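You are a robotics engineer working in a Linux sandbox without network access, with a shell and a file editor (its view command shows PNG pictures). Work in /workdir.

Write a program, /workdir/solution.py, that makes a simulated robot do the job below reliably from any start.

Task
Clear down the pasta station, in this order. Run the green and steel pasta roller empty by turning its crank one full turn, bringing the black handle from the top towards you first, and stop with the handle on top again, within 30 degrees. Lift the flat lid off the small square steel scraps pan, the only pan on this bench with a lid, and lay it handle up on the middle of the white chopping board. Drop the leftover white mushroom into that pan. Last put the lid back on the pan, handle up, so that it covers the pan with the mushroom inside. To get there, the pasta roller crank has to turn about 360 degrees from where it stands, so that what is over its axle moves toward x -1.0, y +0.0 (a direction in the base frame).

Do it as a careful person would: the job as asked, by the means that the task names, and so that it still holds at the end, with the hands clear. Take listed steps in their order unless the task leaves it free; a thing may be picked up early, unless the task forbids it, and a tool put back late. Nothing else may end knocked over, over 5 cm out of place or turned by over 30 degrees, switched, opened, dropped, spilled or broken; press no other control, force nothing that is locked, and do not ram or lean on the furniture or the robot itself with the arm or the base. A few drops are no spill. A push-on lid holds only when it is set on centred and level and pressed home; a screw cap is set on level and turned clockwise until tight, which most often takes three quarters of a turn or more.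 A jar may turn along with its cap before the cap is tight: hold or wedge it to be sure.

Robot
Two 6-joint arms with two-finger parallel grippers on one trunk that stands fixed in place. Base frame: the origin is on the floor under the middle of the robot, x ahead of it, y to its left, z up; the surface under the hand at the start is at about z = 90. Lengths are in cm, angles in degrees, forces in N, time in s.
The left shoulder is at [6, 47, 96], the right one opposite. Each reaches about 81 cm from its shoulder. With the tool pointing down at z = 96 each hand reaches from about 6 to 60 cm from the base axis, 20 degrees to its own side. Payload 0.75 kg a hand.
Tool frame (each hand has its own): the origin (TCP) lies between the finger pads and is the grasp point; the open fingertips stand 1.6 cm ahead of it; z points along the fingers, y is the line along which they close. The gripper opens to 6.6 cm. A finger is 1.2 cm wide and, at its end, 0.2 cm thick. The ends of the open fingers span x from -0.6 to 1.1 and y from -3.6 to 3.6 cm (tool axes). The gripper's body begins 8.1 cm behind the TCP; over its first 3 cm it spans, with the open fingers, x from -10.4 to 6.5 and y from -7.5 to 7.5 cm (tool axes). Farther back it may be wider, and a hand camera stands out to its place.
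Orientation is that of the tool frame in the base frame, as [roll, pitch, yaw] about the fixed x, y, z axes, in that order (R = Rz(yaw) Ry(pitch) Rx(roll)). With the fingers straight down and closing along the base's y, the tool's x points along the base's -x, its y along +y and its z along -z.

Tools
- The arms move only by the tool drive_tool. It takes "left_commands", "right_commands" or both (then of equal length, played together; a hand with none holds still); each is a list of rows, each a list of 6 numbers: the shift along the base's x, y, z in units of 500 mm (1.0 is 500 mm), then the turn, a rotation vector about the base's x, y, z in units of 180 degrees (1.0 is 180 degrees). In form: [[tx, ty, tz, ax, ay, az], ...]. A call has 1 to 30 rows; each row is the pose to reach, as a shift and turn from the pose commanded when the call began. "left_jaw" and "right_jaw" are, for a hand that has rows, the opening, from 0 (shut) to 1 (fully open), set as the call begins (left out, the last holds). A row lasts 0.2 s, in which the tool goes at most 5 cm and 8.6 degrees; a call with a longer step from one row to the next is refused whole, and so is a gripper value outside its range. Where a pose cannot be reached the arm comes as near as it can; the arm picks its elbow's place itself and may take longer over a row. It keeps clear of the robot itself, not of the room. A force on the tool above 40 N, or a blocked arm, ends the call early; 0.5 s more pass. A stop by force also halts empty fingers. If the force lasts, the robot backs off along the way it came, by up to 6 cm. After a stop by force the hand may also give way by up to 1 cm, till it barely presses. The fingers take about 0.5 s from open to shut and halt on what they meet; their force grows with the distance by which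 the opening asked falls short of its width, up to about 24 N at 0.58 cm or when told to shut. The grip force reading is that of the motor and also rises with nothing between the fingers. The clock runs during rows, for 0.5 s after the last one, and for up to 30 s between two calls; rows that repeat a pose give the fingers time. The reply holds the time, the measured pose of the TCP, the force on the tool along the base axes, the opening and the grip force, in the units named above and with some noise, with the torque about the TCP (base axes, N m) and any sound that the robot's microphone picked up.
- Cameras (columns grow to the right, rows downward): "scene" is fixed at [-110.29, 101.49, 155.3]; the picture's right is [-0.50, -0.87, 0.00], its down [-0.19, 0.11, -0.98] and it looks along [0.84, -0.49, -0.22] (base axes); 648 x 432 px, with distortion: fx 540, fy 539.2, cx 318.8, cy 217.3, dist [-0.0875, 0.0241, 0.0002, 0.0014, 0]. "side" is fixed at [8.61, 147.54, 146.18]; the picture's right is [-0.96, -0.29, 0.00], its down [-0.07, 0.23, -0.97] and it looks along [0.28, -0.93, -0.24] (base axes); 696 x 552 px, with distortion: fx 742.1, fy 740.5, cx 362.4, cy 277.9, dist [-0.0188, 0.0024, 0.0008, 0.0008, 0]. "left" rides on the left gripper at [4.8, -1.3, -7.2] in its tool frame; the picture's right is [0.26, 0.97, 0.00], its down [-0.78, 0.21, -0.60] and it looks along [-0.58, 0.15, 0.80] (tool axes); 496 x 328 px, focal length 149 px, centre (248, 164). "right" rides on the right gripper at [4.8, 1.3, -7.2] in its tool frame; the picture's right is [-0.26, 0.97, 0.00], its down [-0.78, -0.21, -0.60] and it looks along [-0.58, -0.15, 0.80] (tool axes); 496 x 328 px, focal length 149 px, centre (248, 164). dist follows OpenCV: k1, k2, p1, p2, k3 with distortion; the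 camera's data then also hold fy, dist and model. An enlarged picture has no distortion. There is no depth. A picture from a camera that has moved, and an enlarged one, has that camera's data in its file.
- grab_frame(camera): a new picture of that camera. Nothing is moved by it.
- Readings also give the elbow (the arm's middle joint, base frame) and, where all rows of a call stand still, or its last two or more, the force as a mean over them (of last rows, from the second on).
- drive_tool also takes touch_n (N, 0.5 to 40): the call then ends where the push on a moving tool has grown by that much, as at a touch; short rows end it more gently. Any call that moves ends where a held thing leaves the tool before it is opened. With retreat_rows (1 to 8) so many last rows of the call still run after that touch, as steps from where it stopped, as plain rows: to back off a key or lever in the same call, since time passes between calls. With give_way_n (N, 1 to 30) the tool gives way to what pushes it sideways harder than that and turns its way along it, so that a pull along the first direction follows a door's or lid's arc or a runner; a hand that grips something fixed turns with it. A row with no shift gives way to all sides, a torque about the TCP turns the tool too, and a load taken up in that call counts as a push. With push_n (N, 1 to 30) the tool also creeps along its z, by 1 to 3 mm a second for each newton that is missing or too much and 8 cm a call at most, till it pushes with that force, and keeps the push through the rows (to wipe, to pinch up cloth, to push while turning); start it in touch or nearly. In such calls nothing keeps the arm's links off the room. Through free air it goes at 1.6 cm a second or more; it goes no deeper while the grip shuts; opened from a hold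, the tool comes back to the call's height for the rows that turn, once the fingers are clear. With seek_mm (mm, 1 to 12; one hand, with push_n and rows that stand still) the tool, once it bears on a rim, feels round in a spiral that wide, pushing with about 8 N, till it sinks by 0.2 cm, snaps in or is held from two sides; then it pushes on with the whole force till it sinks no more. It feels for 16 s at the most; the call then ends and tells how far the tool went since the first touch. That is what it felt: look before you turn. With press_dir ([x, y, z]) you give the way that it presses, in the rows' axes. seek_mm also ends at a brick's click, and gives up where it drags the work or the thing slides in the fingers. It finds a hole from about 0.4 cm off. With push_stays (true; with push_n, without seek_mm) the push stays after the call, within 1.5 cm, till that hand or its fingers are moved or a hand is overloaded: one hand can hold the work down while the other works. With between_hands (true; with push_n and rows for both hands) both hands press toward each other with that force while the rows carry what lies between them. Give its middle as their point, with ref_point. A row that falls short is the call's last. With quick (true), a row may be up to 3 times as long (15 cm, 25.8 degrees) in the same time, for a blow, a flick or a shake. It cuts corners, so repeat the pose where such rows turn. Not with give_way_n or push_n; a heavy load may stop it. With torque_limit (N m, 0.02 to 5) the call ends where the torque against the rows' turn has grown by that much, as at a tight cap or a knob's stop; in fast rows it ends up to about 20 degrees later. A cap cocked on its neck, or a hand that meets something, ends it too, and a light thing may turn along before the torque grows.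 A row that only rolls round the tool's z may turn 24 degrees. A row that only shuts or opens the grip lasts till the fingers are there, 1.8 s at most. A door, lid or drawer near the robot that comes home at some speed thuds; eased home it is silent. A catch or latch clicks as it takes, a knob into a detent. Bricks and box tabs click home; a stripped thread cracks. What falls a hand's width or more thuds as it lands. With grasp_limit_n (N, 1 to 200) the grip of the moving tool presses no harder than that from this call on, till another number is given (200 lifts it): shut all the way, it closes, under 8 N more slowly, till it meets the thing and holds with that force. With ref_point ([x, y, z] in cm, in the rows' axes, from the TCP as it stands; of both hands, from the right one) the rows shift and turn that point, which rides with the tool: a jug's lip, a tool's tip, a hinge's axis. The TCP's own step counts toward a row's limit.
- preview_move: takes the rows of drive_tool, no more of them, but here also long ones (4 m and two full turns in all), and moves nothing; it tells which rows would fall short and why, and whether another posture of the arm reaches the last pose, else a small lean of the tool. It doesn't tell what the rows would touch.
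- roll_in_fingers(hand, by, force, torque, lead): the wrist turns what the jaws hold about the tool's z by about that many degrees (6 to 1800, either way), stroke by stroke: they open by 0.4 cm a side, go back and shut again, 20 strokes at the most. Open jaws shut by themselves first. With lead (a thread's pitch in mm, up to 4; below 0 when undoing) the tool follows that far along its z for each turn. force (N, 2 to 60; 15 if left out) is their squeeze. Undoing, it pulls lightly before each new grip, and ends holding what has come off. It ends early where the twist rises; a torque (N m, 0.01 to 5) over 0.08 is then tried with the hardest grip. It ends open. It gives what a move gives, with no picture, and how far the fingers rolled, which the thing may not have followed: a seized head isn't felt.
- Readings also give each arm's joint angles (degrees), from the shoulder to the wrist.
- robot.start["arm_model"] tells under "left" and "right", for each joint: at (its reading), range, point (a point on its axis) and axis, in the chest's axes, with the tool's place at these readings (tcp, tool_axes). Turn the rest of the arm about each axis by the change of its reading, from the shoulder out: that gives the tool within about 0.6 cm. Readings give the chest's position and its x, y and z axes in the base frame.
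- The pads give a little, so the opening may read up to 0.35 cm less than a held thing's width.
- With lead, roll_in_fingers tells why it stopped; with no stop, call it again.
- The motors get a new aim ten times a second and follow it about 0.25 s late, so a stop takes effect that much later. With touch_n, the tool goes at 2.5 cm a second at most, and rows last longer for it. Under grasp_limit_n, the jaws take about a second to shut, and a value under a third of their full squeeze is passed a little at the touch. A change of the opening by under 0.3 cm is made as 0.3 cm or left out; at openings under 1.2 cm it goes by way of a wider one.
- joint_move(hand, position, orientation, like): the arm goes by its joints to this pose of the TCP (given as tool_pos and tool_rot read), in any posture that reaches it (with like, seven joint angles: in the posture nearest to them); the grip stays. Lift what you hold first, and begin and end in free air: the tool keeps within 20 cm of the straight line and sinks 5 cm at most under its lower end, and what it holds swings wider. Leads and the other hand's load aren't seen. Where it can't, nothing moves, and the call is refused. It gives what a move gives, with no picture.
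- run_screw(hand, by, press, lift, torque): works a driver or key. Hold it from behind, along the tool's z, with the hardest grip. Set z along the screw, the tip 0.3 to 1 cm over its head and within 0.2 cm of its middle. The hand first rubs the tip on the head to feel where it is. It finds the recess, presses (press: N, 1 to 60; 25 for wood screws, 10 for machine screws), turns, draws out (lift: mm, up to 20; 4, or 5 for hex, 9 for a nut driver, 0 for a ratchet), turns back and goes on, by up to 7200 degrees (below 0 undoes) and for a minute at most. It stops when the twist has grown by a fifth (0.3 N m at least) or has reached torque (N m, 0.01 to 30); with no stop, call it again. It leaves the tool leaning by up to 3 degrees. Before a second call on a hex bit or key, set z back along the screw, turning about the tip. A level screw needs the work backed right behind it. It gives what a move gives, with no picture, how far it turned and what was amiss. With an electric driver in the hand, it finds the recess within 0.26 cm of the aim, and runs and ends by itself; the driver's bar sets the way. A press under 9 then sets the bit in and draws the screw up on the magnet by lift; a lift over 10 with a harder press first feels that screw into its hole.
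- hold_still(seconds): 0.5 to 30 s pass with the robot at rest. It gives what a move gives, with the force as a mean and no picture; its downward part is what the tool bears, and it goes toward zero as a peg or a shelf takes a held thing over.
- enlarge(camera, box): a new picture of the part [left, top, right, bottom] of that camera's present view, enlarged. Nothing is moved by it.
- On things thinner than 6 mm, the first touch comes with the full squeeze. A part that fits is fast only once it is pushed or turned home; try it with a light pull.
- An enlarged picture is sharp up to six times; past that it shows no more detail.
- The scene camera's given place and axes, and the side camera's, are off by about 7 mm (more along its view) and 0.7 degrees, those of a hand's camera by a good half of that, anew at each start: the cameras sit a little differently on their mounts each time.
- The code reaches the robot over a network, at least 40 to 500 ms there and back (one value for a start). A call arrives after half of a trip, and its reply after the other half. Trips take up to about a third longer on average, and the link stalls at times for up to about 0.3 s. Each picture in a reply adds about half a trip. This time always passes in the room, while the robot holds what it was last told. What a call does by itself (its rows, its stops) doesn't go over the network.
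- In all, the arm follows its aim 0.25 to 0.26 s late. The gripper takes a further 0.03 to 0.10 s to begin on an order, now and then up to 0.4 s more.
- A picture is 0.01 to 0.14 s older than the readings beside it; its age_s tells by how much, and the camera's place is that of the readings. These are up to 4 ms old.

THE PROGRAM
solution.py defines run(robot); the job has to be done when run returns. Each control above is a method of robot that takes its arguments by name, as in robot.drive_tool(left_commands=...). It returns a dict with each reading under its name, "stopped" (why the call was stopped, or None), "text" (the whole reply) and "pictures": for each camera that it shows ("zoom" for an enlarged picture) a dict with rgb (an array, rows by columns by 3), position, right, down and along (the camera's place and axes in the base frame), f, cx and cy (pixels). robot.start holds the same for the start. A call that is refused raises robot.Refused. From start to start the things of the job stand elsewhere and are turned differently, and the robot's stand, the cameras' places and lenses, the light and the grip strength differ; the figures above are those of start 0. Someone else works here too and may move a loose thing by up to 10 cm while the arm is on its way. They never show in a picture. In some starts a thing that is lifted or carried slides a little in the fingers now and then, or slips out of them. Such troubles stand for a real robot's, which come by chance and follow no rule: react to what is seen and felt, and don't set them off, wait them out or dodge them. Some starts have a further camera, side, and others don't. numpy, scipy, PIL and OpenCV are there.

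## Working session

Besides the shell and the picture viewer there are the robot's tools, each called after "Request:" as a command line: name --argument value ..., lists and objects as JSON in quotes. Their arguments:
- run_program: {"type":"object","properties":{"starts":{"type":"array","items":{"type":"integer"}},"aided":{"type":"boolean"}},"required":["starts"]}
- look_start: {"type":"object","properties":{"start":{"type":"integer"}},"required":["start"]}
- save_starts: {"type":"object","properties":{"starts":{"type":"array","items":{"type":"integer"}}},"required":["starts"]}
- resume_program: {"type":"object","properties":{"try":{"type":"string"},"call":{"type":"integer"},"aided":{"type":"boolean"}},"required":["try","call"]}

Start 0 reads:
clock: 0.0
left_tool_pos: [20.25, 70.05, 120.89]
left_tool_rot: [-178.6, -1.0, -179.9]
left_wrist_force: [0.2, 1.1, 2.8]
left_moment: [-0.08, -0.03, -0.05]
left_width: 6.6
left_finger_force: 0.0
left_joint angles: [-58.2, -8.8, 0.0, 70.3, -0.2, 120.2, -58.2]
left_elbow: [6.71, 48.1, 126.6]
right_tool_pos: [30.02, -47.04, 115.77]
right_tool_rot: [179.9, -0.4, 179.7]
right_wrist_force: [-0.3, 0.3, -0.5]
right_moment: [0.01, 0.04, -0.01]
right_width: 6.6
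right_finger_force: 0.0
right_joint angles: [-0.2, -19.3, 0.0, 90.9, 0.1, 108.8, 0.1]
right_elbow: [1.7, -47.01, 126.31]
chest position: [0.0, -0.01, 96.0]
chest axes: [[1.0, 0.0, 0.0], [0.0, 1.0, 0.0], [0.0, 0.0, 1.0]]
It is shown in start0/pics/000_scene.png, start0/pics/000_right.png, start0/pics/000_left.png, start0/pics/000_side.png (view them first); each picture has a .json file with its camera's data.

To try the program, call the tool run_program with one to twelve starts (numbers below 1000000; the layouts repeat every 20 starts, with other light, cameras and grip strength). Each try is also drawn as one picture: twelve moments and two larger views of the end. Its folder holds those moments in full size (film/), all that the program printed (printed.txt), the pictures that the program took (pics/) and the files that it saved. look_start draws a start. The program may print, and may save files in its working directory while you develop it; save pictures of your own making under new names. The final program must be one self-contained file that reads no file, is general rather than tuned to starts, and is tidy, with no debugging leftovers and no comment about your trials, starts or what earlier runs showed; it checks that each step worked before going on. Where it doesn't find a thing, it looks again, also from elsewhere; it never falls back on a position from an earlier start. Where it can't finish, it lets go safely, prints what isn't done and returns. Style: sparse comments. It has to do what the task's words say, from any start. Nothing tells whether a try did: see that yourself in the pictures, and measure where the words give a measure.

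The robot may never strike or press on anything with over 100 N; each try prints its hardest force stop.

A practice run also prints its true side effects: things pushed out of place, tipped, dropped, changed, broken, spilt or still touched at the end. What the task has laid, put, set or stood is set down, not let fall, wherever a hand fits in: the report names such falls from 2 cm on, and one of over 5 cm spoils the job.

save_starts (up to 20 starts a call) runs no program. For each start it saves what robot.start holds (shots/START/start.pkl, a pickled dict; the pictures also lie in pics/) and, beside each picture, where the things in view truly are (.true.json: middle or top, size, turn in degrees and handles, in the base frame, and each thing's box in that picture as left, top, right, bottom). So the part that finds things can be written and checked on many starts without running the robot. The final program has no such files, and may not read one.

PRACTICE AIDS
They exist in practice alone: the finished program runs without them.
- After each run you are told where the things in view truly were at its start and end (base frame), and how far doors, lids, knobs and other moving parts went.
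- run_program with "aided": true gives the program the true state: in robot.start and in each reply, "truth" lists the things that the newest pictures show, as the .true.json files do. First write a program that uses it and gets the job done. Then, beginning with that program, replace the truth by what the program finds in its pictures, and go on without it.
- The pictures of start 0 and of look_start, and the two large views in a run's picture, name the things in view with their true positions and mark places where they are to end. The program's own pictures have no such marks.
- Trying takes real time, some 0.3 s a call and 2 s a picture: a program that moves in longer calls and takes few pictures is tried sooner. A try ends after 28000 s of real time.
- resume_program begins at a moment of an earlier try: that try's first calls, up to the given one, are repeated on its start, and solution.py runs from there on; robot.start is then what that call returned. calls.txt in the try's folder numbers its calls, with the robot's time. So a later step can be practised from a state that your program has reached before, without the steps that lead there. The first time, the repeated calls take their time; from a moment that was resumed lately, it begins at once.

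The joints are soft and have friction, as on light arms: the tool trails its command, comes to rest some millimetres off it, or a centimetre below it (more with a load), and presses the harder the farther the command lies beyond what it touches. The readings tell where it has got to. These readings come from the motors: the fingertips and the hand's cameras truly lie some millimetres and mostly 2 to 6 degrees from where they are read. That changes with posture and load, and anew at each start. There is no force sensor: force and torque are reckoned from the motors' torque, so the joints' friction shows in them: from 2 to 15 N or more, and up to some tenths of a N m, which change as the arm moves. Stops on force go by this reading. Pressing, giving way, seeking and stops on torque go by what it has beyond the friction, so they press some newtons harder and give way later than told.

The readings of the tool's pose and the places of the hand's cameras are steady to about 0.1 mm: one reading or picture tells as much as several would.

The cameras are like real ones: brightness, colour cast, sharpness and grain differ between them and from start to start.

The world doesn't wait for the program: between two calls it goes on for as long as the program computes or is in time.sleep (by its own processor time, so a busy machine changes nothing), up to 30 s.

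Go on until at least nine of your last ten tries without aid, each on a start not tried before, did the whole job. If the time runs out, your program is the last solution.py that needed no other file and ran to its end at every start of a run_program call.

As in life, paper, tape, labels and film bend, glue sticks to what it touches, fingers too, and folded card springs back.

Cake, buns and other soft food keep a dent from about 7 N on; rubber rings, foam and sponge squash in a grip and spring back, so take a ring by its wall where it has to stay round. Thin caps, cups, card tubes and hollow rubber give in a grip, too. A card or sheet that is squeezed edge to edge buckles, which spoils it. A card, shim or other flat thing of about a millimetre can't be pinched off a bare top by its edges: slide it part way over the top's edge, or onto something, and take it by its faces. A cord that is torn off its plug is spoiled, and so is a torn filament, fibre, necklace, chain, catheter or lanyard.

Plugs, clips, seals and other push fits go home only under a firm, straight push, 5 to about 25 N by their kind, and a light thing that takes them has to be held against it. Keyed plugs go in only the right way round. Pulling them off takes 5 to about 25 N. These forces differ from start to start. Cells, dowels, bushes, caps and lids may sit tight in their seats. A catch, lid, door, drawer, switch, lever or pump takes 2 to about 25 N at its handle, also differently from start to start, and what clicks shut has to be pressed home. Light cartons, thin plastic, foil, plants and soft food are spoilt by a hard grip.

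```bash
cd /workdir; ls -laR . | head -50; for f in start0/pics/*.json; do echo $f; cat $f; echo; done; nproc; python3 -c "import cv2, scipy, numpy; print(cv2.__version__, scipy.__version__, numpy.__version__)"; python3 --version
```

```text
.:
total 16
drwxr-xr-x  4 agent agent 4096 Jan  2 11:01 .
drwxr-xr-x 22 root  root  4096 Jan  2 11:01 ..
drwxr-xr-x  2 agent agent 4096 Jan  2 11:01 pics
drwxr-xr-x  3 agent agent 4096 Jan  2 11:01 start0

./pics:
total 8
drwxr-xr-x 2 agent agent 4096 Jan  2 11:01 .
drwxr-xr-x 4 agent agent 4096 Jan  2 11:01 ..

./start0:
total 12
drwxr-xr-x 3 agent agent 4096 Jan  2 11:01 .
drwxr-xr-x 4 agent agent 4096 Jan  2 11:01 ..
drwxr-xr-x 2 agent agent 4096 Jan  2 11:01 pics

./start0/pics:
total 1448
drwxr-xr-x 2 agent agent   4096 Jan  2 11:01 .
drwxr-xr-x 3 agent agent   4096 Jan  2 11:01 ..
-rw-r--r-- 1 agent agent    196 Jan  1  1970 000_left.json
-rw-r--r-- 1 agent agent 269085 Jan  1  1970 000_left.png
-rw-r--r-- 1 agent agent    196 Jan  1  1970 000_right.json
-rw-r--r-- 1 agent agent 240494 Jan  1  1970 000_right.png
-rw-r--r-- 1 agent agent    277 Jan  1  1970 000_scene.json
-rw-r--r-- 1 agent agent 392930 Jan  1  1970 000_scene.png
-rw-r--r-- 1 agent agent    271 Jan  1  1970 000_side.json
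-rw-r--r-- 1 agent agent 550892 Jan  1  1970 000_side.png
start0/pics/000_left.json
{"position": [15.67, 69.02, 128.31], "right": [-0.2583, 0.966, -0.0167], "down": [0.7855, 0.2201, 0.5784], "along": [0.5623, 0.1363, -0.8156], "f": 148.6, "cx": 248.0, "cy": 164.0, "age_s": 0.045}
start0/pics/000_right.json
{"position": [25.25, -45.66, 123.03], "right": [0.2612, 0.9653, 0.002], "down": [0.7787, -0.2119, 0.5906], "along": [0.5705, -0.1527, -0.807], "f": 148.6, "cx": 248.0, "cy": 164.0, "age_s": 0.042}
start0/pics/000_scene.json
{"position": [-110.29, 101.49, 155.3], "right": [-0.5009, -0.8655, 0.0], "down": [-0.1892, 0.1095, -0.9758], "along": [0.8446, -0.4887, -0.2187], "f": 540.0, "cx": 318.8, "cy": 217.3, "fy": 539.2, "dist": [-0.0875, 0.0241, 0.0002, 0.0014, 0], "model": "radial", "age_s": 0.106}
start0/pics/000_side.json
{"position": [8.61, 147.54, 146.18], "right": [-0.9576, -0.2883, 0.0], "down": [-0.0687, 0.2281, -0.9712], "along": [0.28, -0.93, -0.2382], "f": 742.1, "cx": 362.4, "cy": 277.9, "fy": 740.5, "dist": [-0.0188, 0.0024, 0.0008, 0.0008, 0], "model": "radial", "age_s": 0.047}
2
4.12.0 1.16.1 2.3.5
Python 3.13.15
```

View /workdir/start0/pics/000_scene.png

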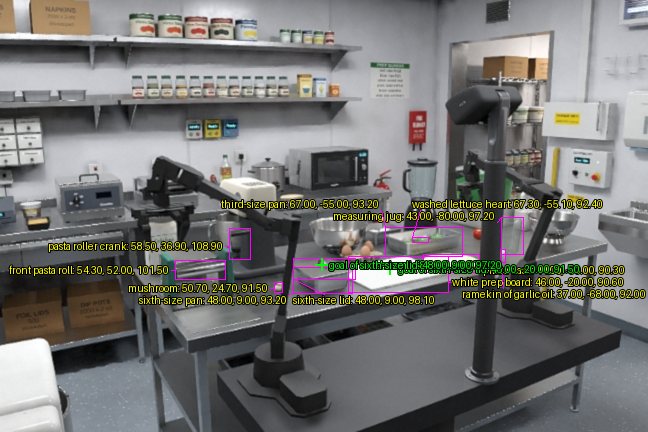

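View /workdir/start0/pics/000_side.png

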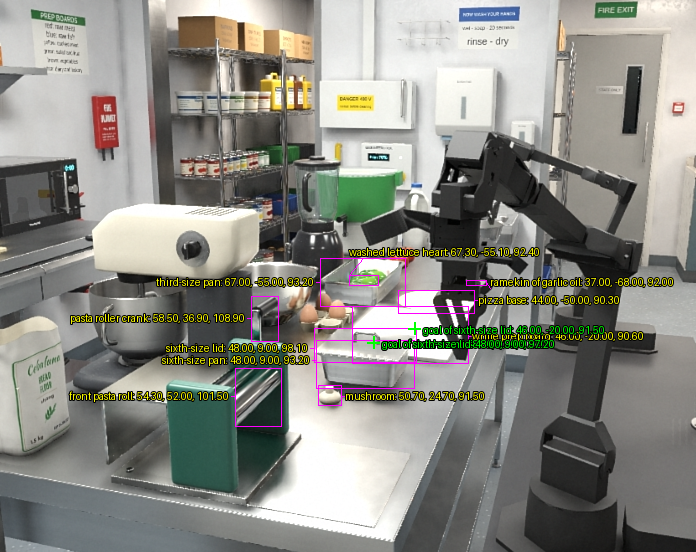

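View /workdir/start0/pics/000_left.png

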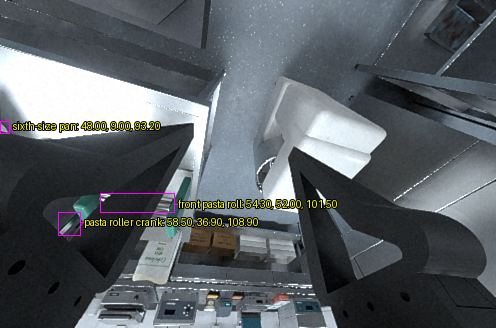

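View /workdir/start0/pics/000_right.png

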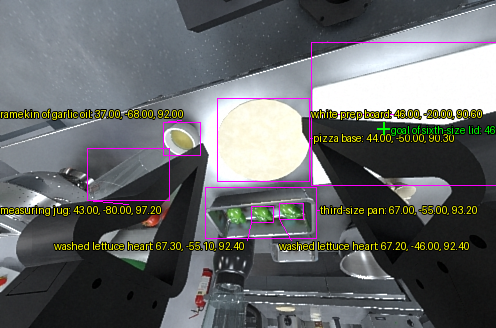

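Request:
save_starts --starts '[0,1,2,3,4,5,6,7,8,9,10,11,12,13,14,15,16,17,18,19]'

```text
shots/0: start.pkl, pics/000_scene.true.json, pics/000_right.true.json, pics/000_left.true.json, pics/000_side.true.json
shots/1: start.pkl, pics/000_scene.true.json, pics/000_right.true.json, pics/000_left.true.json, pics/000_side.true.json
shots/2: start.pkl, pics/000_scene.true.json, pics/000_right.true.json, pics/000_left.true.json, pics/000_side.true.json
shots/3: start.pkl, pics/000_scene.true.json, pics/000_right.true.json, pics/000_left.true.json, pics/000_side.true.json
shots/4: start.pkl, pics/000_scene.true.json, pics/000_right.true.json, pics/000_left.true.json, pics/000_side.true.json
shots/5: start.pkl, pics/000_scene.true.json, pics/000_right.true.json, pics/000_left.true.json, pics/000_side.true.json
shots/6: start.pkl, pics/000_scene.true.json, pics/000_right.true.json, pics/000_left.true.json, pics/000_side.true.json
shots/7: start.pkl, pics/000_scene.true.json, pics/000_right.true.json, pics/000_left.true.json, pics/000_side.true.json
shots/8: start.pkl, pics/000_scene.true.json, pics/000_right.true.json, pics/000_left.true.json, pics/000_side.true.json
shots/9: start.pkl, pics/000_scene.true.json, pics/000_right.true.json, pics/000_left.true.json, pics/000_side.true.json
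shots/10: start.pkl, pics/000_scene.true.json, pics/000_right.true.json, pics/000_left.true.json, pics/000_side.true.json
shots/11: start.pkl, pics/000_scene.true.json, pics/000_right.true.json, pics/000_left.true.json, pics/000_side.true.json
shots/12: start.pkl, pics/000_scene.true.json, pics/000_right.true.json, pics/000_left.true.json, pics/000_side.true.json
shots/13: start.pkl, pics/000_scene.true.json, pics/000_right.true.json, pics/000_left.true.json, pics/000_side.true.json
shots/14: start.pkl, pics/000_scene.true.json, pics/000_right.true.json, pics/000_left.true.json, pics/000_side.true.json
shots/15: start.pkl, pics/000_scene.true.json, pics/000_right.true.json, pics/000_left.true.json, pics/000_side.true.json
shots/16: start.pkl, pics/000_scene.true.json, pics/000_right.true.json, pics/000_left.true.json, pics/000_side.true.json
shots/17: start.pkl, pics/000_scene.true.json, pics/000_right.true.json, pics/000_left.true.json, pics/000_side.true.json
shots/18: start.pkl, pics/000_scene.true.json, pics/000_right.true.json, pics/000_left.true.json, pics/000_side.true.json
shots/19: start.pkl, pics/000_scene.true.json, pics/000_right.true.json, pics/000_left.true.json, pics/000_side.true.json
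```

```bash
cd /workdir; ls -la shots/0 shots/0/pics; cat shots/0/pics/000_scene.true.json; echo; python3 -c "
import pickle
d=pickle.load(open('shots/0/start.pkl','rb'))
for k,v in d.items():
    if k=='pictures':
        for c,p in v.items(): print(c,{a:(b if a!='rgb' else b.shape) for a,b in p.items()})
    else: print(k,':',v)
"
```

```text
shots/0:
total 2920
drwxr-xr-x  3 agent agent    4096 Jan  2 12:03 .
drwxr-xr-x 22 agent agent    4096 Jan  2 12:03 ..
drwxr-xr-x  2 agent agent    4096 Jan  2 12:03 pics
-rw-r--r--  1 agent agent 2973722 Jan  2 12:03 start.pkl

shots/0/pics:
total 1452
drwxr-xr-x 2 agent agent   4096 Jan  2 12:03 .
drwxr-xr-x 3 agent agent   4096 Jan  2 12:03 ..
-rw-r--r-- 1 agent agent    196 Jan  1  1970 000_left.json
-rw-r--r-- 1 agent agent 275055 Jan  1  1970 000_left.png
-rw-r--r-- 1 agent agent   1933 Jan  1  1970 000_left.true.json
-rw-r--r-- 1 agent agent    196 Jan  1  1970 000_right.json
-rw-r--r-- 1 agent agent 236467 Jan  1  1970 000_right.png
-rw-r--r-- 1 agent agent   2052 Jan  1  1970 000_right.true.json
-rw-r--r-- 1 agent agent    277 Jan  1  1970 000_scene.json
-rw-r--r-- 1 agent agent 380323 Jan  1  1970 000_scene.png
-rw-r--r-- 1 agent agent   2171 Jan  1  1970 000_scene.true.json
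-rw-r--r-- 1 agent agent    271 Jan  1  1970 000_side.json
-rw-r--r-- 1 agent agent 546301 Jan  1  1970 000_side.png
-rw-r--r-- 1 agent agent   2142 Jan  1  1970 000_side.true.json
{"time_s": 0.0, "things": [{"name": "pasta roller crank", "centre": [58.5, 36.9, 108.9], "handles": [[58.5, 35.5, 110.9]], "moves": "turns", "axis": [0.0, -1.0, 0.0], "pivot": [58.5, 41.0, 101.5], "now": 0.0, "shut_open": [0.0, 360.0], "box": [229, 228, 250, 259]}, {"name": "sixth-size lid", "centre": [48.0, 9.0, 98.1], "size": [17.4, 16.0, 3.2], "yaw": 0.0, "tilt": 0, "foot_top_z": [96.5, 99.6], "handles": [[48.0, 9.0, 99.1]], "box": [293, 258, 355, 279]}, {"name": "white prep board", "centre": [46.0, -20.0, 90.6], "size": [36.0, 26.0, 1.2], "yaw": 90.0, "tilt": 0, "foot_top_z": [90.0, 91.2], "box": [348, 256, 448, 292]}, {"name": "mushroom", "centre": [50.7, 24.7, 91.5], "size": [4.5, 4.2, 3.1], "yaw": 58.0, "tilt": 0, "foot_top_z": [90.0, 93.1], "box": [274, 282, 282, 292]}, {"name": "sixth-size pan", "centre": [48.0, 9.0, 93.2], "size": [16.0, 14.6, 6.5], "yaw": 0.0, "tilt": 0, "foot_top_z": [90.0, 96.5], "box": [293, 267, 352, 293]}, {"name": "pizza base", "centre": [44.0, -50.0, 90.3], "size": [23.0, 22.4, 0.7], "yaw": 0.0, "tilt": 0, "foot_top_z": [90.0, 90.7], "box": [423, 254, 479, 272]}, {"name": "ramekin of garlic oil", "centre": [37.0, -68.0, 92.0], "size": [7.4, 7.4, 4.0], "yaw": 0.0, "tilt": 0, "foot_top_z": [90.0, 94.0], "box": [501, 249, 505, 262]}, {"name": "measuring jug", "centre": [43.0, -80.0, 97.2], "size": [17.3, 12.0, 14.5], "yaw": 90.0, "tilt": 0, "foot_top_z": [90.0, 104.5], "handles": [[43.0, -72.0, 98.0]], "box": [501, 217, 523, 254]}, {"name": "washed lettuce heart", "centre": [67.2, -46.0, 92.4], "size": [8.9, 4.7, 4.1], "yaw": 30.0, "tilt": 0, "foot_top_z": [90.4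, 94.5]}, {"name": "front pasta roll", "centre": [54.3, 52.0, 101.5], "moves": "turns", "axis": [0.0, -1.0, 0.0], "pivot": [54.3, 63.0, 101.5], "now": 0.0, "shut_open": [0.0, 360.0], "box": [175, 260, 225, 279]}, {"name": "washed lettuce heart", "centre": [67.3, -55.1, 92.4], "size": [8.4, 4.9, 4.0], "yaw": 15.0, "tilt": 0, "foot_top_z": [90.4, 94.4], "box": [412, 237, 428, 242]}, {"name": "third-size pan", "centre": [67.0, -55.0, 93.2], "size": [30.9, 16.0, 6.5], "yaw": 90.0, "tilt": 0, "foot_top_z": [90.0, 96.5], "box": [385, 227, 462, 256]}]}
stopped : None
text : clock: 0.0
left_tool_pos: [20.25, 70.05, 120.89]
left_tool_rot: [-178.6, -1.0, -179.9]
left_wrist_force: [0.2, 1.1, 2.8]
left_moment: [-0.08, -0.03, -0.05]
left_width: 6.6
left_finger_force: 0.0
left_joint angles: [-58.2, -8.8, 0.0, 70.3, -0.2, 120.2, -58.2]
left_elbow: [6.71, 48.1, 126.6]
right_tool_pos: [30.02, -47.04, 115.77]
right_tool_rot: [179.9, -0.4, 179.7]
right_wrist_force: [-0.3, 0.3, -0.5]
right_moment: [0.01, 0.04, -0.01]
right_width: 6.6
right_finger_force: 0.0
right_joint angles: [-0.2, -19.3, 0.0, 90.9, 0.1, 108.8, 0.1]
right_elbow: [1.7, -47.01, 126.31]
chest position: [0.0, -0.01, 96.0]
chest axes: [[1.0, 0.0, 0.0], [0.0, 1.0, 0.0], [0.0, 0.0, 1.0]]
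clock : 0.0
left_tool_pos : [20.25, 70.05, 120.89]
left_tool_rot : [-178.6, -1.0, -179.9]
left_wrist_force : [0.2, 1.1, 2.8]
left_moment : [-0.08, -0.03, -0.05]
left_width : 6.6
left_finger_force : 0.0
left_joint angles : [-58.2, -8.8, 0.0, 70.3, -0.2, 120.2, -58.2]
left_elbow : [6.71, 48.1, 126.6]
right_tool_pos : [30.02, -47.04, 115.77]
right_tool_rot : [179.9, -0.4, 179.7]
right_wrist_force : [-0.3, 0.3, -0.5]
right_moment : [0.01, 0.04, -0.01]
right_width : 6.6
right_finger_force : 0.0
right_joint angles : [-0.2, -19.3, 0.0, 90.9, 0.1, 108.8, 0.1]
right_elbow : [1.7, -47.01, 126.31]
chest position : [0.0, -0.01, 96.0]
chest axes : [[1.0, 0.0, 0.0], [0.0, 1.0, 0.0], [0.0, 0.0, 1.0]]
scene {'position': array([-110.29,  101.49,  155.3 ]), 'right': array([-0.5009, -0.8655,  0.    ]), 'down': array([-0.1892,  0.1095, -0.9758]), 'along': array([ 0.8446, -0.4887, -0.2187]), 'f': 540.0, 'cx': 318.8, 'cy': 217.3, 'fy': 539.2, 'dist': array([-0.0875,  0.0241,  0.0002,  0.0014,  0.    ]), 'model': 'radial', 'age_s': 0.106, 'rgb': (432, 648, 3)}
right {'position': array([ 25.25, -45.66, 123.03]), 'right': array([0.2612, 0.9653, 0.002 ]), 'down': array([ 0.7787, -0.2119,  0.5906]), 'along': array([ 0.5705, -0.1527, -0.807 ]), 'f': 148.6, 'cx': 248.0, 'cy': 164.0, 'age_s': 0.042, 'rgb': (328, 496, 3)}
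left {'position': array([ 15.67,  69.02, 128.31]), 'right': array([-0.2583,  0.966 , -0.0167]), 'down': array([0.7855, 0.2201, 0.5784]), 'along': array([ 0.5623,  0.1363, -0.8156]), 'f': 148.6, 'cx': 248.0, 'cy': 164.0, 'age_s': 0.045, 'rgb': (328, 496, 3)}
side {'position': array([  8.61, 147.54, 146.18]), 'right': array([-0.9576, -0.2883,  0.    ]), 'down': array([-0.0687,  0.2281, -0.9712]), 'along': array([ 0.28  , -0.93  , -0.2382]), 'f': 742.1, 'cx': 362.4, 'cy': 277.9, 'fy': 740.5, 'dist': array([-0.0188,  0.0024,  0.0008,  0.0008,  0.    ]), 'model': 'radial', 'age_s': 0.047, 'rgb': (552, 696, 3)}
arm_model : {'left': {'at': [-58.22, -8.78, 0.0, 70.32, -0.19, 120.16, -58.25], 'range': [[-175.0, 175.0], [-104.0, 70.0], [0.0, 0.0], [2.0, 178.0], [-175.0, 175.0], [-105.0, 126.0], [-175.0, 175.0]], 'point': [[6.0, 47.0, -4.81], [6.0, 47.0, 0.0], [6.0, 47.0, 0.0], [6.69, 48.11, 30.56], [15.95, 63.06, 40.09], [20.58, 70.53, 44.85], [20.39, 70.28, 34.38]], 'axis': [[0.0, 0.0, -1.0], [-0.8501, 0.5267, 0.0], [0.0, 0.0, 0.0], [-0.8501, 0.5267, 0.0], [-0.463, -0.7474, -0.4765], [-0.8509, 0.5253, 0.0029], [0.0181, 0.0238, 0.9996]], 'slides': [False, False, False, False, False, False, False], 'tcp': [20.23, 70.06, 24.89], 'tool_axes': [[-0.9998, -0.0017, 0.0174], [-0.0021, 0.9997, -0.0238], [-0.0173, -0.0238, -0.9996]]}, 'right': {'at': [-0.18, -19.27, 0.0, 90.9, 0.12, 108.8, 0.14], 'range': [[-175.0, 175.0], [-104.0, 70.0], [0.0, 0.0], [2.0, 178.0], [-175.0, 175.0], [-105.0, 126.0], [-175.0, 175.0]], 'point': [[6.0, -47.0, -4.8], [6.0, -47.0, 0.0], [6.0, -47.0, 0.0], [1.72, -46.99, 30.28], [20.7, -47.05, 36.59], [30.19, -47.08, 39.74], [30.11, -47.05, 29.27]], 'axis': [[0.0, 0.0, 1.0], [0.0031, 1.0, 0.0], [0.0, 0.0, 0.0], [0.0031, 1.0, 0.0], [0.949, -0.003, 0.3152], [0.0025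, 1.0, 0.002], [-0.0074, 0.002, -1.0]], 'slides': [False, False, False, False, False, False, False], 'tcp': [30.05, -47.04, 19.77], 'tool_axes': [[-1.0, 0.0057, 0.0066], [0.0057, 1.0, 0.002], [-0.0066, 0.002, -1.0]]}}
```

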